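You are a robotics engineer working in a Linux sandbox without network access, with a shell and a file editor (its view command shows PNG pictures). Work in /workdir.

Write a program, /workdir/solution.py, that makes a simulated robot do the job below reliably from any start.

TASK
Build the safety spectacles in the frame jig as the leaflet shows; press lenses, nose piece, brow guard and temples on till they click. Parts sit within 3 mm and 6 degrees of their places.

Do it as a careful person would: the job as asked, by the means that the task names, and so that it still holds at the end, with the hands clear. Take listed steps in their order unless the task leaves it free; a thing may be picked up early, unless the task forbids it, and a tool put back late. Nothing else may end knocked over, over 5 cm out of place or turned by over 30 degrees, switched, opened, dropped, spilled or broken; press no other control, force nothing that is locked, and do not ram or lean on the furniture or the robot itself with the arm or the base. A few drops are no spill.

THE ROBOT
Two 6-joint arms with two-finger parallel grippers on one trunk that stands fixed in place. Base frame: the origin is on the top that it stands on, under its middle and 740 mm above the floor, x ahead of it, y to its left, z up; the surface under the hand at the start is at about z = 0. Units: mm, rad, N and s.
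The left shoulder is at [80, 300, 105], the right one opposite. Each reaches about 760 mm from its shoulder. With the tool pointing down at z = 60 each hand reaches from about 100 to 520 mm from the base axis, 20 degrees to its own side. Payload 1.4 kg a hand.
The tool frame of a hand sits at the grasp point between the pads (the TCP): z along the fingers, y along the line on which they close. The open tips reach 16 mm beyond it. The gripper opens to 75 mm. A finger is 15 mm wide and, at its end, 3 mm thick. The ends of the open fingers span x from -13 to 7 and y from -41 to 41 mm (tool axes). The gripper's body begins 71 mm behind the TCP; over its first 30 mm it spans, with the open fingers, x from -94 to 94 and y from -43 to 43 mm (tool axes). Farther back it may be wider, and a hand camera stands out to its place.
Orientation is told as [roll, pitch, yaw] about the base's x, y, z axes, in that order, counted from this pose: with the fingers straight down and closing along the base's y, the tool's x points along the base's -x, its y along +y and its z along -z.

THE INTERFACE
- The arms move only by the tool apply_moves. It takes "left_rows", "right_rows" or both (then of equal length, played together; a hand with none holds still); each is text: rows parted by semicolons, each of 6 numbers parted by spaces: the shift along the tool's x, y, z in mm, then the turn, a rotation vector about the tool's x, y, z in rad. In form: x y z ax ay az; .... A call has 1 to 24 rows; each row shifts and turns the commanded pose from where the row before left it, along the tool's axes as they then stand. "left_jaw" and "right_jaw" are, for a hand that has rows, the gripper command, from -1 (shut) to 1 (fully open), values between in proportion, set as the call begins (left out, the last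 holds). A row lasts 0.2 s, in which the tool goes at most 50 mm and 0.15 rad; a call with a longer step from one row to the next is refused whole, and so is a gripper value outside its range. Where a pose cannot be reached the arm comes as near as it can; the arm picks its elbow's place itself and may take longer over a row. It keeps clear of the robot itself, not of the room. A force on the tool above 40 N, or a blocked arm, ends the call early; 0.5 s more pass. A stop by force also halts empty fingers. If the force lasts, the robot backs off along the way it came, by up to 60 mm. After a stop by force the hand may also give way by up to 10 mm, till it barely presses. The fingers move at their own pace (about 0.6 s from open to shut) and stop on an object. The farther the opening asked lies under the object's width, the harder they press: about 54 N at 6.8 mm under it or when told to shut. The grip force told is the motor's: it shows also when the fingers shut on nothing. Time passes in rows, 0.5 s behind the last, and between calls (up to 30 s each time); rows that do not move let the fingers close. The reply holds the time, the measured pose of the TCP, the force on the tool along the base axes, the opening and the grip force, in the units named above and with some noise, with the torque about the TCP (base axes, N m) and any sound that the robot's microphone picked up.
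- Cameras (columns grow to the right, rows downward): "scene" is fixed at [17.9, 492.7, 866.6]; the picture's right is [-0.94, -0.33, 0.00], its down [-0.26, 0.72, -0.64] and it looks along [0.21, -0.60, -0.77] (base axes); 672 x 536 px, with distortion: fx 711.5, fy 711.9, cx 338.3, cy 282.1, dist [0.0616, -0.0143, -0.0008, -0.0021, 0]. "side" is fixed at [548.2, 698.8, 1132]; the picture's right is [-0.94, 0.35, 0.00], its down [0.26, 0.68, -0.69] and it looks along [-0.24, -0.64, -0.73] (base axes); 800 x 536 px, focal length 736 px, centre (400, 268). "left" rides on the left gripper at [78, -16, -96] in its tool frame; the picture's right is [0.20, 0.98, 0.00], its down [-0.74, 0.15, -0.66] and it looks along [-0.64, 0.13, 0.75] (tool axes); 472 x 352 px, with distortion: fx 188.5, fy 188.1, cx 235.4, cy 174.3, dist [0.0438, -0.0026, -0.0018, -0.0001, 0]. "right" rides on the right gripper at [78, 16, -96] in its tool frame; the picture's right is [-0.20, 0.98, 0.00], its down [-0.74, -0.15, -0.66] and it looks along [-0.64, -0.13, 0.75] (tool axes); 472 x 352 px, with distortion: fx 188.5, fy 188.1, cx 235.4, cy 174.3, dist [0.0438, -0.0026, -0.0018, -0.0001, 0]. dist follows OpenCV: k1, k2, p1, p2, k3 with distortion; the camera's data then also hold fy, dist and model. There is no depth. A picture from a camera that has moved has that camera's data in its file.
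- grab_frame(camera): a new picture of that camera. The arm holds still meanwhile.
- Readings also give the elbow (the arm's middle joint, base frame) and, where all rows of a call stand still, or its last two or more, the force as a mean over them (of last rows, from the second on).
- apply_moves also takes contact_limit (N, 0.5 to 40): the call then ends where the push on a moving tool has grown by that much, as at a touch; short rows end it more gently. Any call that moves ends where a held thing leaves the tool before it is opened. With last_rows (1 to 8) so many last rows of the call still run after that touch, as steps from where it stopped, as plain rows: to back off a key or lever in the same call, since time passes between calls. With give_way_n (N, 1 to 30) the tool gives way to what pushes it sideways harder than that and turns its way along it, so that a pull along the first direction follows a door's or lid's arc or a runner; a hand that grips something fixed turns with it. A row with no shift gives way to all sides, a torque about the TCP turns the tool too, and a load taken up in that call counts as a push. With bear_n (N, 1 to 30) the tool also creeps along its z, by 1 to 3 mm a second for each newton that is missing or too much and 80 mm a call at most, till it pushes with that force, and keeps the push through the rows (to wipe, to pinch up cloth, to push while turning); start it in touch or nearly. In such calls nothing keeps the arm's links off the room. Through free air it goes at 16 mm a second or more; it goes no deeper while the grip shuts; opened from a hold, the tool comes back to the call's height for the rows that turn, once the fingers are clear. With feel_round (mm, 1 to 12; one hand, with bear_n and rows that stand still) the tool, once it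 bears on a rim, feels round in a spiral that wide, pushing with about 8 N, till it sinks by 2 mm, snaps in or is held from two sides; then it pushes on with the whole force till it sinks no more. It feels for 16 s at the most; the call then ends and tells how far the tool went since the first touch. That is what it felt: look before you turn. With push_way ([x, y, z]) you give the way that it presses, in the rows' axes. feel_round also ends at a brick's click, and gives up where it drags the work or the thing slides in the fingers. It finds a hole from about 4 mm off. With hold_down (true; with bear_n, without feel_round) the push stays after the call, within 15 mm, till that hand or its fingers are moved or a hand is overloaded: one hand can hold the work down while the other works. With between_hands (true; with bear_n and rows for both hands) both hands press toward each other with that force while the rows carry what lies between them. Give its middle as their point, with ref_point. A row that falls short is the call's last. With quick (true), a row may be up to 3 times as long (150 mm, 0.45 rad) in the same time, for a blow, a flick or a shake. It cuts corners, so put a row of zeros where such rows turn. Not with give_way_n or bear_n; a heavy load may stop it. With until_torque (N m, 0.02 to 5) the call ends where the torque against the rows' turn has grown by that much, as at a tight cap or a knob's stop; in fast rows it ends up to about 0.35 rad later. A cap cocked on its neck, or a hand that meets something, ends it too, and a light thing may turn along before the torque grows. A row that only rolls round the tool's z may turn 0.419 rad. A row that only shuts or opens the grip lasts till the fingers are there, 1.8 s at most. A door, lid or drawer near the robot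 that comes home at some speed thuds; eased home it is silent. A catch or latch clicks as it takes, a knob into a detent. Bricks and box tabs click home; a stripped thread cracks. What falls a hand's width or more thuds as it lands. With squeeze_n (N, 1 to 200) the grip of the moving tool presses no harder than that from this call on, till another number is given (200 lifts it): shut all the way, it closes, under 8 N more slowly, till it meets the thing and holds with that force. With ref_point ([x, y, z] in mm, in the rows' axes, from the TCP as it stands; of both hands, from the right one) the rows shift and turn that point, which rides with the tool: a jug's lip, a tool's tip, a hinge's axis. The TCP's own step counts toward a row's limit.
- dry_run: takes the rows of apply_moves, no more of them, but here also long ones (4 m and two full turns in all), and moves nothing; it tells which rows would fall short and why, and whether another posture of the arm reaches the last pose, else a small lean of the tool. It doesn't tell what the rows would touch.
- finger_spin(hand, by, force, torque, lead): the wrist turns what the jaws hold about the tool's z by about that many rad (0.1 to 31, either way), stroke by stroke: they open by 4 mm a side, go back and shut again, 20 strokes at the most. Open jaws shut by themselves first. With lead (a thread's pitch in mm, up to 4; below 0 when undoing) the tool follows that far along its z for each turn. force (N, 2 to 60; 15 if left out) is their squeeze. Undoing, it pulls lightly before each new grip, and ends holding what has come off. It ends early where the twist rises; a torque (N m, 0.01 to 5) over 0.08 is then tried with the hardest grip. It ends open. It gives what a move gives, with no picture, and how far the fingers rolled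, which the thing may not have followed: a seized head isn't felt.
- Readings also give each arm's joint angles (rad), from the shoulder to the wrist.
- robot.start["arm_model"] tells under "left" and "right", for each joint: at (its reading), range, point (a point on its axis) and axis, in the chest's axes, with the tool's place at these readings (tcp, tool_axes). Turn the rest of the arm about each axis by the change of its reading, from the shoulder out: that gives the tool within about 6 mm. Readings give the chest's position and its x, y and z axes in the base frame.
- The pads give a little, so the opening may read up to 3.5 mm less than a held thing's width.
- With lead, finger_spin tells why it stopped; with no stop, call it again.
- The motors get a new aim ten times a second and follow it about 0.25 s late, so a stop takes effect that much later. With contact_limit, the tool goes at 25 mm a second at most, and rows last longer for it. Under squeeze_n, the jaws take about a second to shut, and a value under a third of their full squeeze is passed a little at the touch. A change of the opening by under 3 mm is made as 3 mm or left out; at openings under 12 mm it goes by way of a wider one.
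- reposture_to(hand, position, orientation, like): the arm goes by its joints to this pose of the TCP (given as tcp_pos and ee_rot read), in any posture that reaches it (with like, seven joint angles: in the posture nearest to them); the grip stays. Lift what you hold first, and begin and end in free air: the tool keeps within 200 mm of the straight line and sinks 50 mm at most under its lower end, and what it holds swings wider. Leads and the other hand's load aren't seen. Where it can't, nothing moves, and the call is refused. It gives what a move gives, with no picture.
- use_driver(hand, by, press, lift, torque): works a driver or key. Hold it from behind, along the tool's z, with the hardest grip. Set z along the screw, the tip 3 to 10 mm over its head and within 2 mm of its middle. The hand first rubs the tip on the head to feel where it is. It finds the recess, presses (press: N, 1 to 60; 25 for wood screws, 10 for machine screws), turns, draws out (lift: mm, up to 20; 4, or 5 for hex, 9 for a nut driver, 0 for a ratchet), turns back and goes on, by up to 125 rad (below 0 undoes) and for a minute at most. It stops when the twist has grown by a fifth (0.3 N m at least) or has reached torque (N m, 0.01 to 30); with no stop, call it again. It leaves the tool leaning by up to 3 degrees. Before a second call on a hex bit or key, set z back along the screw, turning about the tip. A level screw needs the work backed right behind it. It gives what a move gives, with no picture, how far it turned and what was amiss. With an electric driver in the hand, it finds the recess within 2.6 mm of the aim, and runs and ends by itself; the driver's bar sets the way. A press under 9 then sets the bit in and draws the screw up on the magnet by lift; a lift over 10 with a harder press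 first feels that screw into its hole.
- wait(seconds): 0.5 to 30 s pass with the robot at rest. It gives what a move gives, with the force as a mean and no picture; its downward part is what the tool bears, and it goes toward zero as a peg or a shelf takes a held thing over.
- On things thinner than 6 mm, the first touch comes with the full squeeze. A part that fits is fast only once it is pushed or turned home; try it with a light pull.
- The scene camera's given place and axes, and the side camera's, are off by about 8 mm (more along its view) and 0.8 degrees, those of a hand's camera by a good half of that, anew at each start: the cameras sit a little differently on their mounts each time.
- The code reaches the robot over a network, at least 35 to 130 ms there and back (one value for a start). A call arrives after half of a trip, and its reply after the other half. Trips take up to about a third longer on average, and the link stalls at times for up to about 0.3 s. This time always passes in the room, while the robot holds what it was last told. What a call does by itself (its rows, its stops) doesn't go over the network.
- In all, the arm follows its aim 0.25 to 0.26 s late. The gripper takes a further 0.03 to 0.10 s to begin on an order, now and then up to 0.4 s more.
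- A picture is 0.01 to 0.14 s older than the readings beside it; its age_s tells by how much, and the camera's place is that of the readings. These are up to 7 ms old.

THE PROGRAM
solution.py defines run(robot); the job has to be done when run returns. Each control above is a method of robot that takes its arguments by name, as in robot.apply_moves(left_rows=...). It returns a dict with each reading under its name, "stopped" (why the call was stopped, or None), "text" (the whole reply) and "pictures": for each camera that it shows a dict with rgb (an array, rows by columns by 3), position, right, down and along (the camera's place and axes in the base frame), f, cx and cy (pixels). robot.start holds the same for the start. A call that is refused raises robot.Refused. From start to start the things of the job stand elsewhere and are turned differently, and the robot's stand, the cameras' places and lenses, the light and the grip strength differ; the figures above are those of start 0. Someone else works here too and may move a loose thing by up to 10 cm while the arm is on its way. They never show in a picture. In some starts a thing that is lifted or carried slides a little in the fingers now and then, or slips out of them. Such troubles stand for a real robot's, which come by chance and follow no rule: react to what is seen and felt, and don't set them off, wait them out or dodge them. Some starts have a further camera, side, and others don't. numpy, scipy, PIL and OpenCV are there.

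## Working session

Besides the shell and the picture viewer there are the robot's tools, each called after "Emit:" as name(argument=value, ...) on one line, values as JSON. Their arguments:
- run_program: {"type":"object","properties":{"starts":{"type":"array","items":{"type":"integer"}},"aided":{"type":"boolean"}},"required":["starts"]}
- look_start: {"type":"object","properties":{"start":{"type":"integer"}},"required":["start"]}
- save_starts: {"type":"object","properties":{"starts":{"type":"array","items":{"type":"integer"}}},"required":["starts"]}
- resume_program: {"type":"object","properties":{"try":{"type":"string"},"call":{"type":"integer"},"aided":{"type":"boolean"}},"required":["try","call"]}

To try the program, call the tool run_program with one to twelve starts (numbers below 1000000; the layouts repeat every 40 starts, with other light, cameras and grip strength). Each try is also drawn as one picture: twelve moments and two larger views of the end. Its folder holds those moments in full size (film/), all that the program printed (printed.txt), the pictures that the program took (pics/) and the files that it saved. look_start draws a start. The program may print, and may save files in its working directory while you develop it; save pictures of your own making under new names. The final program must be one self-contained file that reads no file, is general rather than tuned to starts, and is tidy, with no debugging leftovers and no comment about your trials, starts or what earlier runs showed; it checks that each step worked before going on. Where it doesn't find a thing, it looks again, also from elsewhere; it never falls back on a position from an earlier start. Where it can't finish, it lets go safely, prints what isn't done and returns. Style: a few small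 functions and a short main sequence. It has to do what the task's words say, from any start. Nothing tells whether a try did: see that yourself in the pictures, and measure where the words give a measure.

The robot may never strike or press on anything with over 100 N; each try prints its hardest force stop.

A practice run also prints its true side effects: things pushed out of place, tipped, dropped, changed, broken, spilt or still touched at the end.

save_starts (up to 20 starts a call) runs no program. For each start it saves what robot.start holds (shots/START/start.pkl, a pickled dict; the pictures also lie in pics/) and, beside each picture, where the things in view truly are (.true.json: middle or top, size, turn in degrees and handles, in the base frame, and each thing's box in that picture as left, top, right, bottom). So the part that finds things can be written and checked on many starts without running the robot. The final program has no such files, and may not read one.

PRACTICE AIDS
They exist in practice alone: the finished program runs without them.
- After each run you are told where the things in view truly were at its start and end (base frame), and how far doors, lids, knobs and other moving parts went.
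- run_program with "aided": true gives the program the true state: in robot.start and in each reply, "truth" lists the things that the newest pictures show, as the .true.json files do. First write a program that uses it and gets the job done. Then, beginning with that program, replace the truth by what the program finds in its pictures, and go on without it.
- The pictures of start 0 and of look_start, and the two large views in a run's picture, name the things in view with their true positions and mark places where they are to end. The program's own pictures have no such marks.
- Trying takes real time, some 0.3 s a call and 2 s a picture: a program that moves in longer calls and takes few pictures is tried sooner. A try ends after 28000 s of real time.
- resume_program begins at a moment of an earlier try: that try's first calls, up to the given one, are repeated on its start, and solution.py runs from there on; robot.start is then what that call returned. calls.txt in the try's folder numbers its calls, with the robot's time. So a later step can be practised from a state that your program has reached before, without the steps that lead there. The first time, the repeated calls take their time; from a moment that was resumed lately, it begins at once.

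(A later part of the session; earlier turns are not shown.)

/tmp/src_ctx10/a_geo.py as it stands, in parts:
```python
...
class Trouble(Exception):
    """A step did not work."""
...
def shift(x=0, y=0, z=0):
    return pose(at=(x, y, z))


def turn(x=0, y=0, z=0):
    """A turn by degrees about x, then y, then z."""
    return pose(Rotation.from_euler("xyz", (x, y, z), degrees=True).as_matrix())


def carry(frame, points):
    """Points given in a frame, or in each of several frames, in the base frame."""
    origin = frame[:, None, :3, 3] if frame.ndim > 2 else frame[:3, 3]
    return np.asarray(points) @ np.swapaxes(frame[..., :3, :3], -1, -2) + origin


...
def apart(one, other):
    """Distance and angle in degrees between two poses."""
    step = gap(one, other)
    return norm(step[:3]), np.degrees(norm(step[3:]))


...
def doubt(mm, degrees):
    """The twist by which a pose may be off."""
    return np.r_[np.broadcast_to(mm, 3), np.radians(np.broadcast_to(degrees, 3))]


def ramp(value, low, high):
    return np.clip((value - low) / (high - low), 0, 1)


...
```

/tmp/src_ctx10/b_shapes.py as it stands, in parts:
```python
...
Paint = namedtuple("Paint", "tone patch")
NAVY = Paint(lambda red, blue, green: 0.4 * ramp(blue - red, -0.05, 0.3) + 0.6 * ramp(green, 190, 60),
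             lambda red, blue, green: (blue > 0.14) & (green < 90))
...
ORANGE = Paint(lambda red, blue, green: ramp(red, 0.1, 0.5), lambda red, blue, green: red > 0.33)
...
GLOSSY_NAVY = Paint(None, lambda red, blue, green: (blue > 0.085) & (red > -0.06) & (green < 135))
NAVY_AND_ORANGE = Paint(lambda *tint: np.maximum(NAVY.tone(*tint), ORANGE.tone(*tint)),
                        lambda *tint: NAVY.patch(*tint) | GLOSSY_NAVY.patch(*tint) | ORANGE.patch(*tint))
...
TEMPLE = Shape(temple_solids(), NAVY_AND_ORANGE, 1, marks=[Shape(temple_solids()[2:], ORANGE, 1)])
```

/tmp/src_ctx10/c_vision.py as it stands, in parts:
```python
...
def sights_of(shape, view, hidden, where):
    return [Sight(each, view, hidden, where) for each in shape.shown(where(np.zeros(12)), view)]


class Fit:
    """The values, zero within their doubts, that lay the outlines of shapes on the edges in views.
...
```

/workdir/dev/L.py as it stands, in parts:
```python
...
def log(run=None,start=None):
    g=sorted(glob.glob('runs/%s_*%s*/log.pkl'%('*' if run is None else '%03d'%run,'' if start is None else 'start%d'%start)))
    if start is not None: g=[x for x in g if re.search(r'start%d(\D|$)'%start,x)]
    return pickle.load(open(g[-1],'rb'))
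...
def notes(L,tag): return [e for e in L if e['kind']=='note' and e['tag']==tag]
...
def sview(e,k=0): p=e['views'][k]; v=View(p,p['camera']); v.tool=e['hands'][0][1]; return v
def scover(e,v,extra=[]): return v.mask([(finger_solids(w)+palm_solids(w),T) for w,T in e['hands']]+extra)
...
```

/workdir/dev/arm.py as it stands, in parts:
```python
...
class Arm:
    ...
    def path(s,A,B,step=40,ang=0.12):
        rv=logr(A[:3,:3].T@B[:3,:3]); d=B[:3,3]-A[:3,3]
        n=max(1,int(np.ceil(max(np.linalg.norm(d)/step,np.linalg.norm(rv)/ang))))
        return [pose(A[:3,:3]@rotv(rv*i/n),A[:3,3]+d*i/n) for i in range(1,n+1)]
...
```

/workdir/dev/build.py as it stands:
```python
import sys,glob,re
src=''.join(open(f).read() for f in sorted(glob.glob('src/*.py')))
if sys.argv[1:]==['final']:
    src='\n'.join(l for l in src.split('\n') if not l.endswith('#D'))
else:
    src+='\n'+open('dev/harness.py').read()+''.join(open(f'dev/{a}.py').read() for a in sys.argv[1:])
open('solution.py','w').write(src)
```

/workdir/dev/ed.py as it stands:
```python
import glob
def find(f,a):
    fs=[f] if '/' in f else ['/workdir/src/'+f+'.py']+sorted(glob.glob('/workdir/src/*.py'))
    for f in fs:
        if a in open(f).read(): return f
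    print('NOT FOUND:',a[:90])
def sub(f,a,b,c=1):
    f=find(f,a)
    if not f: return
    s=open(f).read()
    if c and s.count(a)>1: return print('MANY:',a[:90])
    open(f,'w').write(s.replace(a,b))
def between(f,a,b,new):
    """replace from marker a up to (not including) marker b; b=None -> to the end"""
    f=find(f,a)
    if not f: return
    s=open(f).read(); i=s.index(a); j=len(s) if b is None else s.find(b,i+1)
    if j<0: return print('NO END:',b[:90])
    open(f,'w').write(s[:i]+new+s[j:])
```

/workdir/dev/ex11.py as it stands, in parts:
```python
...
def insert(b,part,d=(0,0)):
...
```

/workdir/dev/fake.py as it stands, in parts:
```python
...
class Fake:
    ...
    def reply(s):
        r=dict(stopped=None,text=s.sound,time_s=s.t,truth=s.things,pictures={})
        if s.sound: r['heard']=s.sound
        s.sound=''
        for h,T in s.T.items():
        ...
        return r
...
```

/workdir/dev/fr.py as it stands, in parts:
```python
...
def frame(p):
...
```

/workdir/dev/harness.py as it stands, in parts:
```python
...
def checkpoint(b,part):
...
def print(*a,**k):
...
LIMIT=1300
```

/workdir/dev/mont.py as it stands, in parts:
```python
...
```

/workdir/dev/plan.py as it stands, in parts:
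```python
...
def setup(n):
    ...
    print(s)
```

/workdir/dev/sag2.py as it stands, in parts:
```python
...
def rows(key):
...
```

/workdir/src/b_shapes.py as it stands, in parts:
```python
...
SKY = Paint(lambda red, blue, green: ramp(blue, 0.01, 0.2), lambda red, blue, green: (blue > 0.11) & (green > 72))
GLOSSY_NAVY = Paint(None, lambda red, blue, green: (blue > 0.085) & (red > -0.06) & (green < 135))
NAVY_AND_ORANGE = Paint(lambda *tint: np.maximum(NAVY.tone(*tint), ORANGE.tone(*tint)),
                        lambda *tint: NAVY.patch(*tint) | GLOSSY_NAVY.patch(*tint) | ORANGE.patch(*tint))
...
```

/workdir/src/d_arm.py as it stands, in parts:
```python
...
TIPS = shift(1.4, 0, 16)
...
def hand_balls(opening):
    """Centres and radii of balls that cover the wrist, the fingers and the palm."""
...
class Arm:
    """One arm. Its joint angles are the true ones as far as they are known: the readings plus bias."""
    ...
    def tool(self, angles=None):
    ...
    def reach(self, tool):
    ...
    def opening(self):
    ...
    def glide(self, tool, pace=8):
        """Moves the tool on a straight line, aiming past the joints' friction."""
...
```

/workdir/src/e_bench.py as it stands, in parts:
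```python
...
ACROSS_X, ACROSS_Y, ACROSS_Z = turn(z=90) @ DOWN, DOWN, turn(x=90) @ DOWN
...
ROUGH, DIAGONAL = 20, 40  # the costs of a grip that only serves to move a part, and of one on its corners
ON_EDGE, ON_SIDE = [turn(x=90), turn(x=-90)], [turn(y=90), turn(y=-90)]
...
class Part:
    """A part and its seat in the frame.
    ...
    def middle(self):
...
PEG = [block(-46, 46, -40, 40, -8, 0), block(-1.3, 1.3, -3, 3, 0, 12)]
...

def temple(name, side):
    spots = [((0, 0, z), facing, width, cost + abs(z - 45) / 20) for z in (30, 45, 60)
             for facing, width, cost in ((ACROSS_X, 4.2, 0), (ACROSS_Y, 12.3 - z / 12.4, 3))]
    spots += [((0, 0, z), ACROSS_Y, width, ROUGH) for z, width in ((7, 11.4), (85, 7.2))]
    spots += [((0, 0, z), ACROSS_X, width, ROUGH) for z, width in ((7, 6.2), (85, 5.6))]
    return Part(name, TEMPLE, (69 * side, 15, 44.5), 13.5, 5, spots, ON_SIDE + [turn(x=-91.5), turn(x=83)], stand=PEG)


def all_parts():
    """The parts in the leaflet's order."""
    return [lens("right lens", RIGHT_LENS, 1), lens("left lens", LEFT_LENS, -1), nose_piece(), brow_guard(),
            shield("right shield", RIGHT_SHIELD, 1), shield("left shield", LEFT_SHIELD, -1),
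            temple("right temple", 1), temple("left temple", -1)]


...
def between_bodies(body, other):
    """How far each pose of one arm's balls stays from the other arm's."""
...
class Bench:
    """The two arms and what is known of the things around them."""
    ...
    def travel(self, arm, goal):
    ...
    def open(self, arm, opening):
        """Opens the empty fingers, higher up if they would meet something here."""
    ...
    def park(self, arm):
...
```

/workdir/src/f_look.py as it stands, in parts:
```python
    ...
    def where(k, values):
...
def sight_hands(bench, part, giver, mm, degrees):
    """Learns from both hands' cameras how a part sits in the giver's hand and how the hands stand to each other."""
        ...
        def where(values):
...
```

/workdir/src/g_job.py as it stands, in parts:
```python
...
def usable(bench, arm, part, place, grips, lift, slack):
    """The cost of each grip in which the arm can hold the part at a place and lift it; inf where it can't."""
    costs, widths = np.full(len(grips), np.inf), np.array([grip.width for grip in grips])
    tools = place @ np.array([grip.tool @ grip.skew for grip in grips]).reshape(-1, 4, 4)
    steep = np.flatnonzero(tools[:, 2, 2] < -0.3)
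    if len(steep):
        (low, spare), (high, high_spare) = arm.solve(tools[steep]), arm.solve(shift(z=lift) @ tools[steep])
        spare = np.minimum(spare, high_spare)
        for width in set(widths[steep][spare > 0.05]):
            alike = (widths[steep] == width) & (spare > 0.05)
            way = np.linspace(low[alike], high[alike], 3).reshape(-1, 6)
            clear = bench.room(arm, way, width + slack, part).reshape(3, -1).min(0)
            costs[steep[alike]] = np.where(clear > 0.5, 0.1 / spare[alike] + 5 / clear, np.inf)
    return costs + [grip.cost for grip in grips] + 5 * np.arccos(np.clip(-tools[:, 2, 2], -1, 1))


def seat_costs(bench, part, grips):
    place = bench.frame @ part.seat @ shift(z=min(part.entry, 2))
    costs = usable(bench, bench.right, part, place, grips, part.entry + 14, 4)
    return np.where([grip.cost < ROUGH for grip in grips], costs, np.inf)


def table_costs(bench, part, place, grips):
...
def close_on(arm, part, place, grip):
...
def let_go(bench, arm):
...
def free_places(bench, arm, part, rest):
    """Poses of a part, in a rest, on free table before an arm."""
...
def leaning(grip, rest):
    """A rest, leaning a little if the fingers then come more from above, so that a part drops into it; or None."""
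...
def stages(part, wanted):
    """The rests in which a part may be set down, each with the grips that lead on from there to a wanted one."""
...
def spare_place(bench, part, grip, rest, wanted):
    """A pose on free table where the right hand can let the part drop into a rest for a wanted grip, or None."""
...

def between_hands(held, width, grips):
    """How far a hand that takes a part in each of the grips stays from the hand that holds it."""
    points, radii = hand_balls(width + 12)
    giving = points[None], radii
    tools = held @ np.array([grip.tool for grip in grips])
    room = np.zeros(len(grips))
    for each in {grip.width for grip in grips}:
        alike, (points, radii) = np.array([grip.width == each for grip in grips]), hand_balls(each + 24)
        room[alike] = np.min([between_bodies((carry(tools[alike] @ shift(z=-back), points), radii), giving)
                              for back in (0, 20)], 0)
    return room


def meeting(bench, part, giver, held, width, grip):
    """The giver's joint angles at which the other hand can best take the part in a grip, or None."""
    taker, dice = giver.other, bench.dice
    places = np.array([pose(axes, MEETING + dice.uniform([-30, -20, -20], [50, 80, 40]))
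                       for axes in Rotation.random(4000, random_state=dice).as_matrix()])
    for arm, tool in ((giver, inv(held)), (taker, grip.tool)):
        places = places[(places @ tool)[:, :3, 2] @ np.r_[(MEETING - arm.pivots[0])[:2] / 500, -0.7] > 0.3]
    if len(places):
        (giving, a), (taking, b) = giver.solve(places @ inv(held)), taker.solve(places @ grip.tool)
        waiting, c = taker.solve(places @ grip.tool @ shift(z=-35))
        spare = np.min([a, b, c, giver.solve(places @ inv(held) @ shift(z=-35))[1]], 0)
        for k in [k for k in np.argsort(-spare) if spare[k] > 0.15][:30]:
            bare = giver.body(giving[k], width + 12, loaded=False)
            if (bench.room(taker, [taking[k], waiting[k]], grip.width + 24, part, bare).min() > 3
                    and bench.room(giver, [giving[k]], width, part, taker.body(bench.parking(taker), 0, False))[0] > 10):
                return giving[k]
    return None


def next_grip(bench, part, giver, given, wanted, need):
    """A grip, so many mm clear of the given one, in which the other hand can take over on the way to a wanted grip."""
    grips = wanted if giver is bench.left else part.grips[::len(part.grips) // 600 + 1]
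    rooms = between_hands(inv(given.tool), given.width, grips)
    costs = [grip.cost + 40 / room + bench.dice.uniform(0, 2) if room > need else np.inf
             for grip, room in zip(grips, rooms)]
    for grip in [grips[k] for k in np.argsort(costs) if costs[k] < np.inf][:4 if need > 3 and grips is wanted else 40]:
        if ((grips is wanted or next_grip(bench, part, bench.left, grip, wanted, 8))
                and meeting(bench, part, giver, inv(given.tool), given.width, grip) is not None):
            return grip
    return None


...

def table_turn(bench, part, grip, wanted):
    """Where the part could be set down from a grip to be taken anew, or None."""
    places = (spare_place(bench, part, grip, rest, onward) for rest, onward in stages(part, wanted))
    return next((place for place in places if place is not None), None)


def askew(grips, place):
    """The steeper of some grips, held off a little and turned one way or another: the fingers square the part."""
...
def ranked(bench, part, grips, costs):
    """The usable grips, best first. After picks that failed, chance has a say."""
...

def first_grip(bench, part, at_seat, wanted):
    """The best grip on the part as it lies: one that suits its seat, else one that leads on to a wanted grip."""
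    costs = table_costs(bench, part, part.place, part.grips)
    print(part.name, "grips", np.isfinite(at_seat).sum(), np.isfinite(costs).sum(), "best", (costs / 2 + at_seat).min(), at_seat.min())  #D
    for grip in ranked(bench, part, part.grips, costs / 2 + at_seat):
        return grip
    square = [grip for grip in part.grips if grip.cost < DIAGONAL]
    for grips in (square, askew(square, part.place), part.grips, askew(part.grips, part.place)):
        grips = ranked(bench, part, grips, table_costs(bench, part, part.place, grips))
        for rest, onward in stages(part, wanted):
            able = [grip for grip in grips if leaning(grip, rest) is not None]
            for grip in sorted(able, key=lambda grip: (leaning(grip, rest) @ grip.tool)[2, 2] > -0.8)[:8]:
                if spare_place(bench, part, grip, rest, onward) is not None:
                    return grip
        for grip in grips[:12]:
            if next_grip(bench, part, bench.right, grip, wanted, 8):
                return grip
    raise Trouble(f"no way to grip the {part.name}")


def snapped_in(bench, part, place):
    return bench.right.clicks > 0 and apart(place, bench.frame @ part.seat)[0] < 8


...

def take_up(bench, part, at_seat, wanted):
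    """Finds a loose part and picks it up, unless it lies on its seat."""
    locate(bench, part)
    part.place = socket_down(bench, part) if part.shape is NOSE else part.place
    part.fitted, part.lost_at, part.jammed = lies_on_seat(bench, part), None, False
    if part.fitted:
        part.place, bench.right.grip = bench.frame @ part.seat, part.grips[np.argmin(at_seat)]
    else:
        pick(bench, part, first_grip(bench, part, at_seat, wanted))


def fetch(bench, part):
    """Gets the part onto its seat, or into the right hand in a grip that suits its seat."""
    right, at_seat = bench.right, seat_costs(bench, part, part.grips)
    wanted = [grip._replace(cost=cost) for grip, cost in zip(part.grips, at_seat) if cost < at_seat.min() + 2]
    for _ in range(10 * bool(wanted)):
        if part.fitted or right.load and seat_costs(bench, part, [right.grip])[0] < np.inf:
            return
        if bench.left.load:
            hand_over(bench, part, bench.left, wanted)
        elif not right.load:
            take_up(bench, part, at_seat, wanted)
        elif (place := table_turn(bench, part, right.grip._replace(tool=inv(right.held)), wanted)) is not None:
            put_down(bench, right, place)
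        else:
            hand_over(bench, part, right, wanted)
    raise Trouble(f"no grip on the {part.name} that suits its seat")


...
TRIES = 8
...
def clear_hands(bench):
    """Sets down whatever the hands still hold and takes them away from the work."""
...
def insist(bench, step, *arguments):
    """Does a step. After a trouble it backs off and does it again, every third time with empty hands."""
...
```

```bash
cd /workdir; cat > /tmp/e.py <<'EOF'
import sys; sys.path.insert(0,'/workdir/dev')
from ed import *
between('e_bench','def temple(name, side):','def all_parts(','''def temple(name, side):
    spots = [((0, 0, z), ACROSS_X, 4.2, cost) for z, cost in ((45, 0), (60, 0.75), (22, ROUGH), (32, ROUGH), (70, ROUGH))]
    spots += [((0, 0, z), ACROSS_Y, 12.3 - z / 12.4, ROUGH) for z in (22, 32, 45, 60, 70)]
    spots += [((0, 0, z), ACROSS_Y, width, ROUGH + 4) for z, width in ((7, 11.4), (85, 7.2))]
    spots += [((0, 0, z), ACROSS_X, width, ROUGH + 4) for z, width in ((7, 6.2), (85, 5.6))]
    return Part(name, TEMPLE, (69 * side, 15, 44.5), 13.5, 5, spots, ON_SIDE + [turn(x=-91.5), turn(x=83)], stand=PEG)


''')
between('g_job','def next_grip(','def table_turn(','''def relays(part, wanted):
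    """The grips of the left hand from which the right one can take over in a wanted grip; roomy ones cost less."""
    grips = [grip._replace(tool=grip.tool @ shift(z=3 * (part.shape is TEMPLE))) for grip in part.grips]
    rooms = np.max([between_hands(inv(grip.tool), grip.width, grips) for grip in wanted[::len(wanted) // 6 + 1]], 0)
    return [grip._replace(cost=grip.cost + 40 / room) for grip, room in zip(grips, rooms) if room > 8]


def next_grip(bench, part, giver, given, chain, need):
    """The other hand's grip, so many mm clear of the given one, if the part can be passed on through a chain.

    The chain holds the grips to choose from, for each hand in its turn.
    """
    grips, *onward = chain
    rooms = between_hands(inv(given.tool), given.width, grips) if grips else []
    costs = [grip.cost + 40 / room + bench.dice.uniform(0, 2) if room > need else np.inf
             for grip, room in zip(grips, rooms)]
    for grip in [grips[k] for k in np.argsort(costs) if costs[k] < np.inf][:4 if need > 3 and not onward else 25]:
        if (meeting(bench, part, giver, inv(given.tool), given.width, grip) is not None
                and (not onward or next_grip(bench, part, giver.other, grip, onward, 8))):
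            return grip
    return None


def hand_over(bench, part, giver, wanted):
    taker, chain = giver.other, [wanted] if giver is bench.left else [relays(part, wanted), wanted]
    grip = next_grip(bench, part, giver, giver.grip._replace(tool=inv(giver.held)), chain, 3)
    angles = meeting(bench, part, giver, giver.held, giver.opening(), grip) if grip else None
    if angles is None:
        raise Trouble(f"no way to pass the {part.name} from hand to hand")
    print("  pass", taker.side, (grip.tool @ TIPS)[:3, 3], "z", grip.tool[:3, 2], "x", grip.tool[:3, 0], between_hands(giver.held, giver.opening(), [grip]))  #D
    bench.travel(giver, angles)
    bench.open(taker, grip.width + 24)
    bench.travel(taker, taker.reach(giver.tool() @ giver.held @ grip.tool @ shift(z=-35)))
    for back, mm in ((14, 6), (0, 2), (0, 1.5)):
        sight_hands(bench, part, giver, mm, mm / 4)
        taker.glide(giver.tool() @ giver.held @ grip.tool @ shift(z=-back), 5)
    close_on(taker, part, giver.tool() @ giver.held, grip)
    let_go(bench, giver)
    giver.glide(giver.tool() @ shift(z=-35))
    bench.park(giver)


''')
between('g_job','def first_grip(','def snapped_in(','''def first_grip(bench, part, at_seat, wanted):
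    """The best grip on the part as it lies: one that suits its seat, else one that leads on to a wanted grip."""
    square, chain = [grip for grip in part.grips if grip.cost < DIAGONAL], None
    for grips in (square, askew(square, part.place), part.grips, askew(part.grips, part.place)):
        costs = table_costs(bench, part, part.place, grips)
        later = at_seat if grips is part.grips else seat_costs(bench, part, grips)
        print(part.name, "grips", len(grips), np.isfinite(later).sum(), np.isfinite(costs).sum(), "best", (costs / 2 + later).min(initial=99), at_seat.min())  #D
        for grip in ranked(bench, part, grips, costs / 2 + later):
            return grip
        grips = ranked(bench, part, grips, costs)
        for rest, onward in stages(part, wanted):
            able = [grip for grip in grips if leaning(grip, rest) is not None]
            for grip in sorted(able, key=lambda grip: (leaning(grip, rest) @ grip.tool)[2, 2] > -0.8)[:8]:
                if spare_place(bench, part, grip, rest, onward) is not None:
                    return grip
        chain = chain or grips and [relays(part, wanted), wanted]
        for need, grip in product((14, 8), grips[:12]):
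            if next_grip(bench, part, bench.right, grip, chain, need):
                return grip
    raise Trouble(f"no way to grip the {part.name}")


''')
sub('g_job','''    tools = place @ np.array([grip.tool @ grip.skew for grip in grips]).reshape(-1, 4, 4)
''','''    tools = place @ np.array([grip.tool @ grip.skew for grip in grips]).reshape(-1, 4, 4)
''')
sub('g_job','''    costs = usable(bench, bench.right, part, place, grips, part.entry + 14, 4)
    return np.where([grip.cost < ROUGH for grip in grips], costs, np.inf)
''','''    costs, fine = np.full(len(grips), np.inf), [k for k, grip in enumerate(grips) if grip.cost < ROUGH]
    costs[fine] = usable(bench, bench.right, part, place, [grips[k]._replace(skew=np.eye(4)) for k in fine], part.entry + 14, 4)
    return costs
''')
sub('g_job','''        later = at_seat if grips is part.grips else seat_costs(bench, part, grips)
''','''        later = seat_costs(bench, part, grips)
''')
sub('g_job',', (costs / 2 + later).min(initial=99), at_seat.min())',', (costs / 2 + later).min(initial=99))')
sub('g_job','def first_grip(bench, part, at_seat, wanted):','def first_grip(bench, part, wanted):')
sub('g_job','first_grip(bench, part, at_seat, wanted))','first_grip(bench, part, wanted))')
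sub('g_job','def take_up(bench, part, at_seat, wanted):','def take_up(bench, part, wanted):')
sub('g_job','take_up(bench, part, at_seat, wanted)','take_up(bench, part, wanted)')
sub('g_job','part.grips[np.argmin(at_seat)]','wanted[0]')
sub('g_job','''    wanted = [grip._replace(cost=cost) for grip, cost in zip(part.grips, at_seat) if cost < at_seat.min() + 2]
''','''    wanted = [part.grips[k]._replace(cost=at_seat[k]) for k in np.argsort(at_seat) if at_seat[k] < at_seat.min() + 2.5]
''')
EOF
python /tmp/e.py; cat > /tmp/a.py <<'EOF'
import sys; sys.path.insert(0,'dev')
from plan import *
import time, L as S
def desc(g): t=g.tool@TIPS; return '%s z%.0f dir%s'%('X' if abs(g.tool[0,1])>.9 else 'Y' if abs(g.tool[1,1])>.9 else 'Z',t[2,3],g.tool[:3,2].round(1))+' x%.0f'%t[0,3]
n=int(sys.argv[1]); f,b=setup(n)
for k in map(int,sys.argv[2:]):
    for p in b.parts[:k]: p.place=b.frame@p.seat; p.fitted=True
    p=b.parts[k]; p.handled=True
    at=seat_costs(b,p,p.grips); wanted=[p.grips[j]._replace(cost=at[j]) for j in np.argsort(at) if at[j]<at.min()+2.5]
    t=time.time(); R=relays(p,wanted); print(p.name,len(p.grips),len(wanted),len(R),'relays %.1f s'%(time.time()-t))
    for rest in p.rests:
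        p.place=None; p.place=next(free_places(b,b.right,p,rest)); t=time.time()
        try: g=first_grip(b,p,wanted)
        except Trouble as e: print('   ',e,p.middle(),time.time()-t); continue
        s='   '+str(p.middle().round())+desc(g)+' %.1fs'%(time.time()-t)
        if seat_costs(b,p,[g])[0]==np.inf:
            g2=next_grip(b,p,b.right,g,[R,wanted],3); g3=next_grip(b,p,b.left,g2,[wanted],3)
            s+=' -> %s (%.0f) -> %s (%.0f)'%(desc(g2),between_hands(inv(g.tool),g.width,[g2])[0],desc(g3),between_hands(inv(g2.tool),g2.width,[g3])[0])
        print(s)
EOF
python /tmp/a.py 9 3 6 7 | grep -v " grips "
```

```text
brow guard 552 28 365 relays 3.4 s
   [167. -50.  10.]Y z6 dir[ 0.  0. -1.] x22 1.6s
   [ 454. -299.   10.]Y z6 dir[-0.  0.  1.] x22 8.9s -> Y z6 dir[ 0.9  0.  -0.3] x-22 (24) -> Y z6 dir[-0.2  0.  -1. ] x22 (19)
   [ 229. -138.    4.]Z z6 dir[-0. -1.  0.] x-8 7.9s -> Y z6 dir[-1.  0. -0.] x22 (22) -> Y z6 dir[ 0.2  0.  -1. ] x-22 (36)
   [ 196. -121.    4.]Z z6 dir[ 0.  1. -0.] x-8 9.9s -> Y z6 dir[-1.   0.   0.2] x27 (26) -> Y z6 dir[ 0.  0. -1.] x-22 (40)
right temple 572 6 190 relays 1.7 s
   [169.  -3.   3.]Y z45 dir[1. 0. 0.] x0 21.7s -> X z10 dir[-0. -0.  1.] x-0 (27) -> X z60 dir[ 0.   0.6 -0.8] x0 (44)
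   [148. -35.   3.]Y z70 dir[-1.   0.   0.2] x0 4.7s -> Y z24 dir[0.9 0.  0.5] x3 (20) -> X z60 dir[ 0.  0. -1.] x0 (32)
   [216. -77.  12.]X z60 dir[ 0.   0.9 -0.5] x0 1.1s
   [203. -75.   6.]X z45 dir[-0.  -1.  -0.2] x0 10.0s -> Y z24 dir[0.8 0.  0.6] x2 (13) -> X z60 dir[ 0.   0.2 -1. ] x0 (31)
left temple 572 5 195 relays 4.5 sTraceback (most recent call last):
  File "/tmp/a.py", line 18, in <module>
    s+=' -> %s (%.0f) -> %s (%.0f)'%(desc(g2),between_hands(inv(g.tool),g.width,[g2])[0],desc(g3),between_hands(inv(g2.tool),g2.width,[g3])[0])
                                                                                         ~~~~^^^^
  File "/tmp/a.py", line 4, in desc
    def desc(g): t=g.tool@TIPS; return '%s z%.0f dir%s'%('X' if abs(g.tool[0,1])>.9 else 'Y' if abs(g.tool[1,1])>.9 else 'Z',t[2,3],g.tool[:3,2].round(1))+' x%.0f'%t[0,3]
                   ^^^^^^
AttributeError: 'NoneType' object has no attribute 'tool'
```

```bash
cd /workdir; cat > /tmp/b.py <<'EOF'
import sys; sys.path.insert(0,'dev')
from plan import *
import time, L as S
def desc(g): t=g.tool@TIPS; return '%s z%.0f dir%s'%('X' if abs(g.tool[0,1])>.9 else 'Y' if abs(g.tool[1,1])>.9 else 'Z',t[2,3],g.tool[:3,2].round(1))+' x%s'%g.tool[:3,0].round(1)
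f,b=setup(9); k=7
for p in b.parts[:k]: p.place=b.frame@p.seat; p.fitted=True
p=b.parts[k]; p.handled=True; p.place=None
at=seat_costs(b,p,p.grips); wanted=[p.grips[j]._replace(cost=at[j]) for j in np.argsort(at) if at[j]<at.min()+2.5]
print([desc(w) for w in wanted])
R=sorted(relays(p,wanted),key=lambda g:g.cost)
for g in R[:60:2]:
    t=time.time()
    print(desc(g),'%.1f'%g.cost,between_hands(inv(g.tool),g.width,wanted).round(),[int(meeting(b,p,b.left,inv(g.tool),g.width,w) is not None) for w in wanted],'%.1f'%(time.time()-t))
EOF
python /tmp/b.py
```

```text
['X z60 dir[ 0.   0.2 -1. ] x[-0.  -1.  -0.2]', 'X z60 dir[ 0.   0.3 -0.9] x[-0.  -0.9 -0.3]', 'X z60 dir[ 0.   0.5 -0.9] x[-0.  -0.9 -0.5]', 'X z45 dir[ 0.   0.6 -0.8] x[-0.  -0.8 -0.6]', 'X z60 dir[ 0.   0.6 -0.8] x[-0.  -0.8 -0.6]']
X z48 dir[-0.  -0.5  0.9] x[-0.  -0.9 -0.5] 5.0 [ 8.  8.  8. -0.  7.] [0, 0, 0, 0, 0] 2.5
Y z25 dir[-0.  0.  1.] x[-1.  0. -0.] 21.2 [33. 32. 31. 17. 30.] [0, 0, 0, 1, 0] 1.8
Y z25 dir[0.2 0.  1. ] x[-1.   0.   0.2] 21.2 [32. 31. 30. 17. 30.] [0, 0, 0, 0, 0] 1.7
Y z25 dir[0.2 0.  1. ] x[ 1.   0.  -0.2] 21.2 [32. 31. 30. 16. 30.] [0, 1, 1, 1, 1] 2.2
Y z25 dir[0.3 0.  0.9] x[-0.9  0.   0.3] 21.3 [31. 31. 30. 16. 29.] [0, 0, 0, 0, 0] 1.9
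Y z25 dir[0.3 0.  0.9] x[ 0.9  0.  -0.3] 21.3 [31. 31. 30. 16. 29.] [0, 1, 0, 0, 1] 2.9
Y z25 dir[0.5 0.  0.9] x[-0.9  0.   0.5] 21.3 [31. 30. 30. 16. 29.] [0, 0, 0, 0, 0] 2.0
Y z25 dir[0.5 0.  0.9] x[ 0.9  0.  -0.5] 21.3 [31. 30. 29. 15. 29.] [0, 1, 1, 1, 1] 1.8
Y z24 dir[0.9 0.  0.5] x[-0.5  0.   0.9] 21.3 [31. 31. 30. 17. 29.] [1, 0, 0, 0, 1] 2.1
Y z24 dir[0.6 0.  0.8] x[-0.8  0.   0.6] 21.3 [31. 30. 30. 17. 29.] [0, 0, 0, 0, 0] 1.7
Y z23 dir[1.  0.  0.2] x[-0.2  0.   1. ] 21.3 [31. 30. 29. 15. 29.] [1, 1, 1, 1, 0] 3.9
Y z23 dir[0.9 0.  0.3] x[-0.3  0.   0.9] 21.3 [31. 30. 30. 16. 29.] [1, 1, 1, 1, 0] 3.5
Y z24 dir[0.8 0.  0.6] x[-0.6  0.   0.8] 21.3 [31. 30. 30. 17. 29.] [0, 0, 0, 0, 0] 2.3
Y z24 dir[-0.6  0.   0.8] x[-0.8  0.  -0.6] 21.3 [30. 29. 29. 14. 28.] [0, 0, 0, 0, 0] 1.8
Y z22 dir[1. 0. 0.] x[-0.  0.  1.] 21.3 [29. 28. 27. 13. 27.] [1, 1, 1, 1, 1] 2.3
Y z24 dir[0.8 0.  0.6] x[ 0.6  0.  -0.8] 21.3 [28. 27. 27. 12. 26.] [1, 1, 1, 1, 1] 1.9
Y z24 dir[-0.9  0.   0.5] x[-0.5  0.  -0.9] 21.5 [25. 24. 23.  9. 23.] [1, 1, 0, 1, 0] 2.0
Y z21 dir[ 1.   0.  -0.2] x[0.2 0.  1. ] 21.5 [22. 25. 24. 10. 23.] [1, 1, 1, 0, 1] 2.6
Y z23 dir[-0.9  0.   0.3] x[-0.3  0.  -0.9] 21.7 [20. 20. 19.  6. 19.] [1, 1, 1, 1, 0] 3.3
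X z23 dir[-0.  -1.   0.2] x[-0.  -0.2 -1. ] 21.8 [22. 23. 24. 10. 23.] [1, 1, 1, 1, 1] 2.1
Y z21 dir[ 0.9  0.  -0.3] x[0.3 0.  0.9] 21.8 [-2.  4. 13.  7. 16.] [0, 0, 1, 0, 0] 2.7
Y z33 dir[0.9 0.  0.3] x[-0.3  0.   0.9] 21.8 [22. 22. 21.  8. 20.] [1, 0, 0, 1, 0] 2.1
Y z33 dir[1.  0.  0.2] x[-0.2  0.   1. ] 21.8 [21. 20. 20.  6. 19.] [1, 1, 0, 1, 0] 2.4
Y z34 dir[0.6 0.  0.8] x[ 0.8  0.  -0.6] 21.8 [20. 20. 19.  6. 18.] [1, 1, 1, 1, 1] 2.6
Y z32 dir[1. 0. 0.] x[-0.  0.  1.] 21.9 [19. 18. 18.  5. 17.] [1, 1, 0, 0, 0] 2.6
Y z34 dir[0.8 0.  0.6] x[ 0.6  0.  -0.8] 22.0 [18. 18. 17.  5. 16.] [1, 1, 1, 1, 1] 2.2
Y z23 dir[-1.   0.   0.2] x[-0.2  0.  -1. ] 22.1 [15. 15. 14.  3. 14.] [1, 1, 1, 1, 1] 2.5
X z23 dir[0.  1.  0.2] x[ 0.   0.2 -1. ] 22.1 [20. 16.  6. -5. -2.] [1, 1, 1, 0, 0] 3.1
X z33 dir[0.  1.  0.2] x[-0.  -0.2  1. ] 22.1 [ 19.  -2. -24. -51. -45.] [0, 0, 0, 0, 0] 3.8
X z34 dir[-0.  -0.8  0.6] x[-0.  -0.6 -0.8] 22.1 [19. 18. 18.  5. 17.] [1, 1, 1, 0, 0] 3.0
```

```bash
cd /workdir; cat > /tmp/e.py <<'EOF'
import sys; sys.path.insert(0,'/workdir/dev')
from ed import *
between('g_job','def between_hands(','def meeting(','''def passing_costs(given, grips, need):
    """The cost of passing a part from a grip to each of some others; inf unless the hands stay so many mm apart."""
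    points, radii = hand_balls(given.width + 12)
    giving, rooms = (points[None], radii), np.zeros(len(grips))
    tools = inv(given.tool) @ np.array([grip.tool for grip in grips]).reshape(-1, 4, 4)
    for width in {grip.width for grip in grips}:
        alike, (points, radii) = np.array([grip.width == width for grip in grips]), hand_balls(width + 24)
        rooms[alike] = np.min([between_bodies((carry(tools[alike] @ shift(z=-back), points), radii), giving)
                               for back in (0, 20)], 0)
    head_on = np.clip(-tools[:, 2, 2], 0, 1)
    return np.where(rooms > need, 40 / np.maximum(rooms, need) + 3 * head_on ** 2, np.inf)


''')
between('g_job','def relays(','def hand_over(','''def relays(part, wanted):
    """The grips of the left hand from which the right one can take over in a wanted grip, with the cost of that."""
    grips = [grip._replace(tool=grip.tool @ shift(z=3 * (part.shape is TEMPLE))) for grip in part.grips]
    costs = np.min([passing_costs(grip, grips, 8) for grip in wanted[::len(wanted) // 6 + 1]], 0)
    return [grip._replace(cost=grip.cost - ROUGH * (grip.cost >= ROUGH) + cost)
            for grip, cost in zip(grips, costs) if cost < np.inf]


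def next_grip(bench, part, giver, given, chain, need):
    """The other hand's grip, so many mm clear of the given one, if the part can be passed on through a chain.

    The chain holds the grips to choose from, for each hand in its turn.
    """
    grips, *onward = chain
    costs = passing_costs(given, grips, need) + [grip.cost + bench.dice.uniform(0, 1) for grip in grips]
    for grip in [grips[k] for k in np.argsort(costs) if costs[k] < np.inf][:4 if need > 3 and not onward else 25]:
        if (meeting(bench, part, giver, inv(given.tool), given.width, grip) is not None
                and (not onward or next_grip(bench, part, giver.other, grip, onward, 8))):
            return grip
    return None


def passing_grip(bench, part, grips, wanted):
    """The one of some ranked grips from which the part is best passed to the left hand and back, or None."""
    onward = relays(part, wanted) if grips else []
    costs = [(passing_costs(grip, onward, 8) + [each.cost for each in onward]).min(initial=np.inf) + rank / 10
             for rank, grip in enumerate(grips[:24])]
    options = [grips[k] for k in np.argsort(costs) if costs[k] < np.inf][:8]
    return next((grip for grip in options if next_grip(bench, part, bench.right, grip, [onward, wanted], 8)), None)


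''')
sub('g_job','''        chain = chain or grips and [relays(part, wanted), wanted]
        for need, grip in product((14, 8), grips[:12]):
            if next_grip(bench, part, bench.right, grip, chain, need):
                return grip
''','''        if grip := passing_grip(bench, part, grips, wanted):
            return grip
''')
sub('g_job','square, chain = [grip for grip in part.grips if grip.cost < DIAGONAL], None','square = [grip for grip in part.grips if grip.cost < DIAGONAL]')
sub('g_job','between_hands(giver.held, giver.opening(), [grip]))','passing_costs(giver.grip._replace(tool=inv(giver.held)), [grip], 0.1))')
EOF
python /tmp/e.py; sed -i 's/between_hands(inv(g.tool),g.width,\[g2\])\[0\]/passing_costs(g,[g2],1)[0]/; s/between_hands(inv(g2.tool),g2.width,\[g3\])\[0\]/passing_costs(g2,[g3],1)[0]/; s/(%.0f)/(%.1f)/g' /tmp/a.py; (python /tmp/a.py 9 3 6 7 | grep -v " grips ") & (python /tmp/a.py 36 3 6 7 | grep -v " grips " > /tmp/o2); wait; cat /tmp/o2
```

```text
brow guard 552 28 365 relays 4.0 s
   [167. -50.  10.]Y z6 dir[ 0.  0. -1.] x22 1.6s
   [ 454. -299.   10.]Y z6 dir[-0.  0.  1.] x-22 16.5s -> Y z6 dir[-1.   0.  -0.2] x22 (1.2) -> Y z6 dir[ 0.  0. -1.] x-22 (1.9)
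   [ 197. -145.    4.]Z z6 dir[-0. -1.  0.] x8 10.3s -> Y z6 dir[1. 0. 0.] x-22 (1.8) -> Y z6 dir[ 0.  0. -1.] x22 (2.0)
   [ 159. -117.    4.]Z z6 dir[ 0.  1. -0.] x8 9.6s -> Y z6 dir[1. 0. 0.] x-27 (1.5) -> Y z6 dir[ 0.  0. -1.] x22 (1.6)
right temple 572 6 190 relays 1.1 s
   [186. -75.   3.]Y z70 dir[1. 0. 0.] x0 5.6s -> X z32 dir[-0. -1. -0.] x-0 (1.8) -> X z60 dir[ 0.   0.2 -1. ] x0 (2.2)
   [212. -56.   3.]Y z70 dir[-1.  0. -0.] x0 6.6s -> Y z25 dir[0.5 0.  0.9] x2 (2.3) -> X z60 dir[ 0.   0.2 -1. ] x0 (3.5)
   [ 182. -161.   12.]X z70 dir[ 0.   1.  -0.2] x0 6.2s -> Y z23 dir[-1.   0.   0.2] x-3 (2.1) -> X z60 dir[ 0.  0. -1.] x0 (1.3)
   [ 454. -250.    6.]X z60 dir[-0.  -1.  -0.2] x0 6.3s -> Y z23 dir[1.  0.  0.2] x3 (1.5) -> X z60 dir[ 0.  0. -1.] x0 (1.3)
left temple 572 5 195 relays 2.4 s
   [115. -73.   3.]Y z70 dir[ 1.   0.  -0.2] x0 11.1s -> Y z25 dir[-0.  0.  1.] x-0 (1.5) -> X z60 dir[ 0.   0.6 -0.8] x0 (3.1)
   [ 168. -130.    3.]Y z70 dir[-1.  0. -0.] x0 10.8s -> X z21 dir[-0.  -0.9 -0.3] x-0 (1.7) -> X z60 dir[ 0.   0.5 -0.9] x0 (1.8)
   [167.  16.  12.]X z60 dir[0. 1. 0.] x0 10.7s -> Y z23 dir[-1.   0.   0.2] x-3 (1.7) -> X z60 dir[ 0.   0.3 -0.9] x0 (1.4)
   [214. -92.   6.]X z60 dir[-0.  -1.  -0.2] x0 12.0s -> Y z22 dir[-1.  0. -0.] x-3 (1.6) -> X z60 dir[ 0.   0.2 -1. ] x0 (1.4)
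brow guard 552 17 330 relays 3.8 s
   [167. -51.  10.]Y z6 dir[ 0.  0. -1.] x22 1.4s
   [144. -27.  10.]Y z6 dir[0.2 0.  1. ] x-22 23.1s -> Y z6 dir[-1.   0.   0.2] x22 (1.5) -> Y z6 dir[ 0.  0. -1.] x-27 (1.1)
   [ 167. -139.    4.]Z z6 dir[-0. -1.  0.] x-8 15.7s -> Y z6 dir[-1.   0.   0.2] x22 (1.9) -> Y z6 dir[ 0.  0. -1.] x-22 (1.2)
   [232. -83.   4.]Z z6 dir[ 0.  1. -0.] x8 13.7s -> Y z6 dir[1.  0.  0.2] x-22 (1.9) -> Y z6 dir[ 0.  0. -1.] x22 (1.9)
right temple 572 5 195 relays 2.8 s
   [ 213. -112.    3.]Y z70 dir[1. 0. 0.] x0 9.6s -> X z32 dir[-0. -1. -0.] x-0 (1.8) -> X z60 dir[ 0.   0.2 -1. ] x0 (2.2)
   [137.  50.   3.]Y z70 dir[-1.  0. -0.] x0 10.2s -> X z21 dir[-0.  -0.9 -0.3] x-0 (1.7) -> X z60 dir[ 0.   0.5 -0.9] x0 (1.8)
   [ 201. -146.   12.]X z45 dir[ 0.   0.9 -0.5] x0 1.3s
   [ 201. -178.    6.]X z70 dir[-0.  -1.  -0.2] x0 18.1s -> Y z23 dir[1.  0.  0.2] x3 (2.1) -> X z60 dir[ 0.   0.2 -1. ] x0 (1.4)
left temple 572 6 188 relays 1.7 s
   [268. -67.   3.]Y z70 dir[1. 0. 0.] x0 14.0s -> Y z25 dir[-0.2  0.   1. ] x-1 (1.8) -> X z60 dir[ 0.   0.6 -0.8] x0 (3.0)
   [182. -75.   3.]Y z70 dir[-1.  0. -0.] x0 8.5s -> X z34 dir[0.  0.8 0.6] x0 (1.8) -> X z60 dir[ 0.   0.5 -0.9] x0 (2.5)
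   [ 165. -147.   12.]X z85 dir[0. 1. 0.] x0 9.8s -> Y z22 dir[-1.  0. -0.] x-3 (2.1) -> X z60 dir[ 0.   0.3 -0.9] x0 (1.4)
   [263. -76.   6.]X z60 dir[-0.  -1.  -0.2] x0 9.3s -> Y z23 dir[-0.9  0.   0.3] x-3 (1.5) -> X z60 dir[ 0.   0.8 -0.6] x0 (1.5)
```

```bash
cd /workdir; cat > /tmp/c.py <<'EOF'
import sys; sys.path.insert(0,'dev')
from L import *
import L as S
old=NAVY_AND_ORANGE
T2=lambda red,blue,green: np.maximum(0.5*ramp(blue,0.02,0.3)+0.5*ramp(green,190,60),ORANGE.tone(red,blue,green))
T3=lambda red,blue,green: np.maximum(0.25*ramp(blue,0.02,0.3)+0.2*ramp(blue-red,-0.05,0.3)+0.55*ramp(green,190,50),ORANGE.tone(red,blue,green))
res={}
for run,st in ((27,9),(27,36),(27,39),(26,0),(26,1),(26,8),(26,35),(26,11),(25,5),(25,17)):
    L=log(run,st); E=[e for e in notes(L,'snap') if e['part'] and 'temple' in e['part']]
    for e in E:
        v=sview(e); cover=scover(e,v); row=[]
        held=norm((e['hands'][0][1]@TIPS)[:3,3]-carry(e['place'],(0,0,55)))<22 and e['hands'][0][0]<10
        kind='hands' if e['label']=='hands' else 'held' if held else 'stand' if e['place'][2,2]>.9 else 'lying'
        for tone in (old.tone,T2,T3):
            TEMPLE.paint=Paint(tone,old.patch)
            f=Fit(sights_of(TEMPLE,v,cover,partial(twist,e['place'])),doubt(1.5,1),(4,3,2,2)); row.append((f.quality,apart(f.place,e['place'])[0]))
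        res.setdefault(kind,[]).append(row)
for k,r in res.items():
    r=np.array(r); print(k,len(r),'q mean',r[...,0].mean(0),'q10',np.percentile(r[...,0],10,axis=0),'min',r[...,0].min(0),'shift',r[...,1].mean(0),r[...,1].max(0))
EOF
python /tmp/c.py
```

```text
stand 129 q mean [0.88 0.89 0.89] q10 [0.79 0.8  0.8 ] min [0.39 0.38 0.38] shift [0.35 0.36 0.35] [2.04 1.99 1.96]
held 75 q mean [0.94 0.94 0.94] q10 [0.88 0.88 0.89] min [0.66 0.67 0.57] shift [0.21 0.22 0.21] [0.67 0.97 0.67]
lying 29 q mean [0.55 0.67 0.63] q10 [0.23 0.28 0.26] min [0. 0. 0.] shift [0.29 0.37 0.33] [0.89 1.11 0.95]
hands 18 q mean [0.82 0.82 0.82] q10 [0.62 0.61 0.62] min [0.59 0.58 0.58] shift [0.31 0.31 0.31] [0.86 0.86 0.85]
```

```bash
cd /workdir; cat > /tmp/e.py <<'EOF'
import sys; sys.path.insert(0,'/workdir/dev')
from ed import *
sub('a_geo','''GLOSSY_NAVY = Paint(None, lambda red, blue, green: (blue > 0.085) & (red > -0.06) & (green < 135))
NAVY_AND_ORANGE = Paint(lambda *tint: np.maximum(NAVY.tone(*tint), ORANGE.tone(*tint)),''','''GLOSSY_NAVY = Paint(lambda red, blue, green: 0.5 * ramp(blue, 0.02, 0.3) + 0.5 * ramp(green, 190, 60),
                    lambda red, blue, green: (blue > 0.085) & (red > -0.06) & (green < 135))
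NAVY_AND_ORANGE = Paint(lambda *tint: np.maximum(GLOSSY_NAVY.tone(*tint), ORANGE.tone(*tint)),''')
EOF
python /tmp/e.py; cat > dev/ex15.py <<'EOF'
# drop chosen parts several times, 2-12 s after a lift from the table or a stand
PLAN={0:2,1:2,6:2,7:2}; TRIES=9; LIMIT=1250
_send=Arm.send; _pick=pick; LEFT={}; DUE=[None,0]; RD=None
def pick(b,part,grip):
    global RD
    _pick(b,part,grip)
    RD=RD or np.random.default_rng(int(abs(b.right.bias[0])*1e6))
    if LEFT.get(part.name,0)>0 and b.right.load and (seat_costs(b,part,[b.right.grip])[0]<np.inf or RD.uniform()<.25):
        DUE[:]=b.right.reply['time_s']+RD.uniform(.5,11),time.process_time()
def send(self,**k):
    p=self.load
    if p and DUE[0] and self.side+'_jaw' not in k:
        key=self.side+'_rows'; rows=k[key].split(';'); n=int((DUE[0]-self.reply['time_s']-(time.process_time()-DUE[1]))/.2)
        if n<len(rows):
            DUE[0]=None; LEFT[p.name]-=1; w=self.opening(); self.load=None
            if n>0: _send(self,**{key:';'.join(rows[:n])})
            _send(self,**{key:'; '.join(['0 0 0 0 0 0']*3),self.side+'_jaw':(w+7)/37.5-1})
            p.place,p.lost_at=None,(self.tool()@TIPS)[:3,3]*[1,1,0]
            return f'dropped {p.name} at {(self.tool()@TIPS)[:3,3]}'
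    r=_send(self,**k); DUE[1]=time.process_time(); return r
Arm.send=send
def main(robot):
    b=Bench(robot); bad=[]
    for step in (learn_hands, learn_right_arm, survey, learn_left_arm): insist(b,step)
    for k,count in PLAN.items():
        p=b.parts[k]; LEFT[p.name]=count; DUE[0]=None; checkpoint(b,p); b.right.clicks=0
        try: insist(b,mount,p)
        except Trouble: bad.append(p.name); DUE[0]=None; clear_hands(b)
        if robot.n>LIMIT or len(bad)>2: break
    clear_hands(b); print('Not done' if bad else 'Done',bad)
EOF
python dev/build.py tr ex15 && timeout 550 python dev/fake.py 9 2>&1 | tail -40 | cut -c1-200
```

```text
locate 1183 left lens 
  anchor 1187 [ 0.15  0.13 -0.06  0.1   0.08 -0.05] 0.81 [446]
locate 1187 left lens 0.30/0.062/63 0.29/0.062/62 0.25/0.068/52 0.23/0.067/49 0.22/0.093/45
  anchor 1191 [ 0.05 -0.09 -0.17 -0.02  0.09 -0.05] 0.41 [238]
  loose 1191 left lens 1 [ 361.72 -142.43   48.06] [-0.03  0.03  1.  ] [1.  0.  0.2 0. ] [213, 215, 19] [215, 111, 100, 46, 30]
found 1200 left lens [ 375.46 -121.17   25.13] 0.51 0.068
  anchor 1203 [-0.18 -8.02  3.28  0.09  0.15  0.39] 0.05 [19]
locate 1203 left lens 
  anchor 1206 [ 3.63  3.97  9.89 -0.15  0.25  0.27] 0.53 [167]
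locate 1206 left lens 0.22/0.056/43 0.25/0.062/47 0.23/0.073/47 0.21/0.074/42 0.21/0.089/41
  anchor 1209 [ 0.25 -0.2  -0.41 -0.01 -0.07 -0.05] 0.71 [430]
  loose 1209 left lens 1 [ 361.77 -142.27   47.24] [-0.04  0.04  1.  ] [0.94 0.   0.73 0.  ] [283, 27, 10] [79, 33, 26, 26, 20]
  anchor 1222 [-0.59 -0.87  0.49 -0.05  0.01 -0.02] 0.87 [448]
found 1222 left lens [ 399.77 -196.4     4.04] 0.84 0.07
  anchor 1225 [ 0.34 -0.07 -0.2  -0.09  0.03 -0.  ] 0.89 [212]
locate 1225 left lens 
  anchor 1228 [ 0.07  0.05 -0.15  0.02  0.08 -0.04] 0.81 [291]
locate 1228 left lens 0.61/0.069/99 0.61/0.077/97 0.47/0.082/75 0.43/0.077/69
  anchor 1231 [ 0.1  -0.13 -0.21 -0.03 -0.1  -0.03] 0.68 [221]
  loose 1231 left lens 2 [ 361.3  -140.39   46.5 ] [-0.04  0.05  1.  ] [0.86 0.   0.35 0.  ] [145, 166, 61] [173, 149, 69, 64, 64]
  anchor 1243 [-0.59 -0.87  0.49 -0.05  0.01 -0.02] 0.87 [448]
  anchor 1244 [ 0.33 -0.31 -0.34 -0.02  0.1  -0.04] 0.65 [716]
found 1253 left lens [ 402.85 -160.08    4.  ] 0.49 0.048
  anchor 1256 [ 0.34 -0.07 -0.21 -0.05 -0.03 -0.01] 0.88 [336]
locate 1256 left lens 0.08/0.103/11 0.13/0.122/18 0.05/0.102/7 0.12/0.124/16 0.14/0.123/20
  anchor 1259 [ 0.22 -0.02  0.11  0.05  0.04 -0.01] 0.76 [377]
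  loose 1259 left lens 2 [ 361.62 -142.34   47.48] [-0.03  0.04  1.  ] [0.98 0.   0.98 0.  ] [280, 281, 8] [278, 277, 140, 3, 29]
left lens grips 720 10 80 best 5.190610447053526
  pick left lens [-5.  0.  3.] z [ 0.04  0.03 -1.  ] y [1.   0.01 0.04] 35.8
  refit 1264 left lens [ 0.1  -0.43  0.18  0.11 -0.22  0.31] 0.65 [135   0] 0.0
      feel 1269 52.95 48.7 52.94 [0, 0, 0]
  top 1269 True 3.29
  refit 1273 left lens [ 0.26  1.97 -0.01  0.37 -0.33 -0.17] 0.76 [159   0] 0.0
     line 1274 1 [ 0.25  1.95 -0.17] [ 0.16  0.   -0.19] [ 0. -0.  0. -0.  0.  0.] [ 0. -0.  0. -0.  0.  0.]
     settle 1275 -0.01
  closed 1276 right 0.04095434126702102 miss [-0.06 -0.03  0.01  0.44  0.21 -0.17]
Trouble 1278: the fingers missed the left lens.
Not done ['right lens', 'left lens']
cpu 366 s, 416 pics 1279 calls, fitted 0
time 1308.0000000001314
```

```bash
cd /workdir; python dev/build.py tr on && timeout 550 python dev/fake.py 9 2>&1 | grep -E "Troub|FITTED|Done|done|cpu|Trace|Error|pick|pass" | cut -c1-200; python dev/build.py ex15
```

```text
  pick right lens [5. 0. 3.] z [ 0. -0. -1.] y [-1.   -0.07 -0.  ] 35.8
FITTED right lens 137
  pick left lens [-5.  0.  3.] z [-0.01  0.17 -0.98] y [-1.   -0.07  0.  ] 35.8
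Trouble 198: the left lens is not home.
  pick left lens [-8.   0.   4.5] z [-0.    0.01 -1.  ] y [ 1. -0. -0.] 35.8
Trouble 223: the fingers missed the left lens.
Trouble 257: the left lens is not home.
  pick left lens [-5.  0.  3.] z [-0.02  0.   -1.  ] y [ 1.    0.01 -0.02] 35.8
Trouble 285: the fingers missed the left lens.
Trouble 320: the left lens is not home.
  pick nose piece [0. 0. 5.] z [-0.  0. -1.] y [-0.85  0.53  0.  ] 12
FITTED nose piece 387
  pick brow guard [-8.   1.5  6.4] z [ 0.04 -0.01 -1.  ] y [ 0.99 -0.16  0.04] 12.8
  pass left [22.  0.  6.] z [-1.  0. -0.] x [-0.  0.  1.] [1.8]
  pass right [-22.   0.   6.] z [ 0.  0. -1.] x [-1.  0. -0.] [1.85]
Trouble 579: the brow guard is not home.
  pick brow guard [-22.   0.   6.] z [-0.04 -0.01 -1.  ] y [ 1.   -0.   -0.04] 8
Trouble 596: the fingers missed the brow guard.
  pick brow guard [-22.   0.   6.] z [-0.01 -0.   -1.  ] y [ 1.   -0.   -0.01] 8
Trouble 613: the fingers missed the brow guard.
  pick brow guard [22.  0.  6.] z [ 0.01  0.   -1.  ] y [-1.    0.   -0.01] 8
Trouble 632: the fingers missed the brow guard.
Trouble 657: the brow guard is not home.
  pick right shield [ 5. -2. 26.] z [ 0.31 -0.16 -0.94] y [0.45 0.89 0.  ] 1.6
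FITTED right shield 694
  pick left shield [-5. -2. 26.] z [ 0.01  0.01 -1.  ] y [0.44 0.9  0.01] 1.6
FITTED left shield 728
  pick right temple [ 0.  0. 60.] z [ 0.15 -0.08 -0.99] y [0.46 0.89 0.  ] 4.2
Trouble 915: the right temple does not find its seat.
Trouble 1086: the right temple does not find its seat.
Trouble 1257: the right temple does not find its seat.
  pick right temple [ 0.  0. 60.] z [-0.01 -0.   -1.  ] y [-0.87  0.5   0.01] 4.2
Trouble 1456: the right temple does not find its seat.
Not done ['left lens', 'brow guard', 'right temple']
cpu 408 s, 320 pics 1465 calls, fitted 4
```

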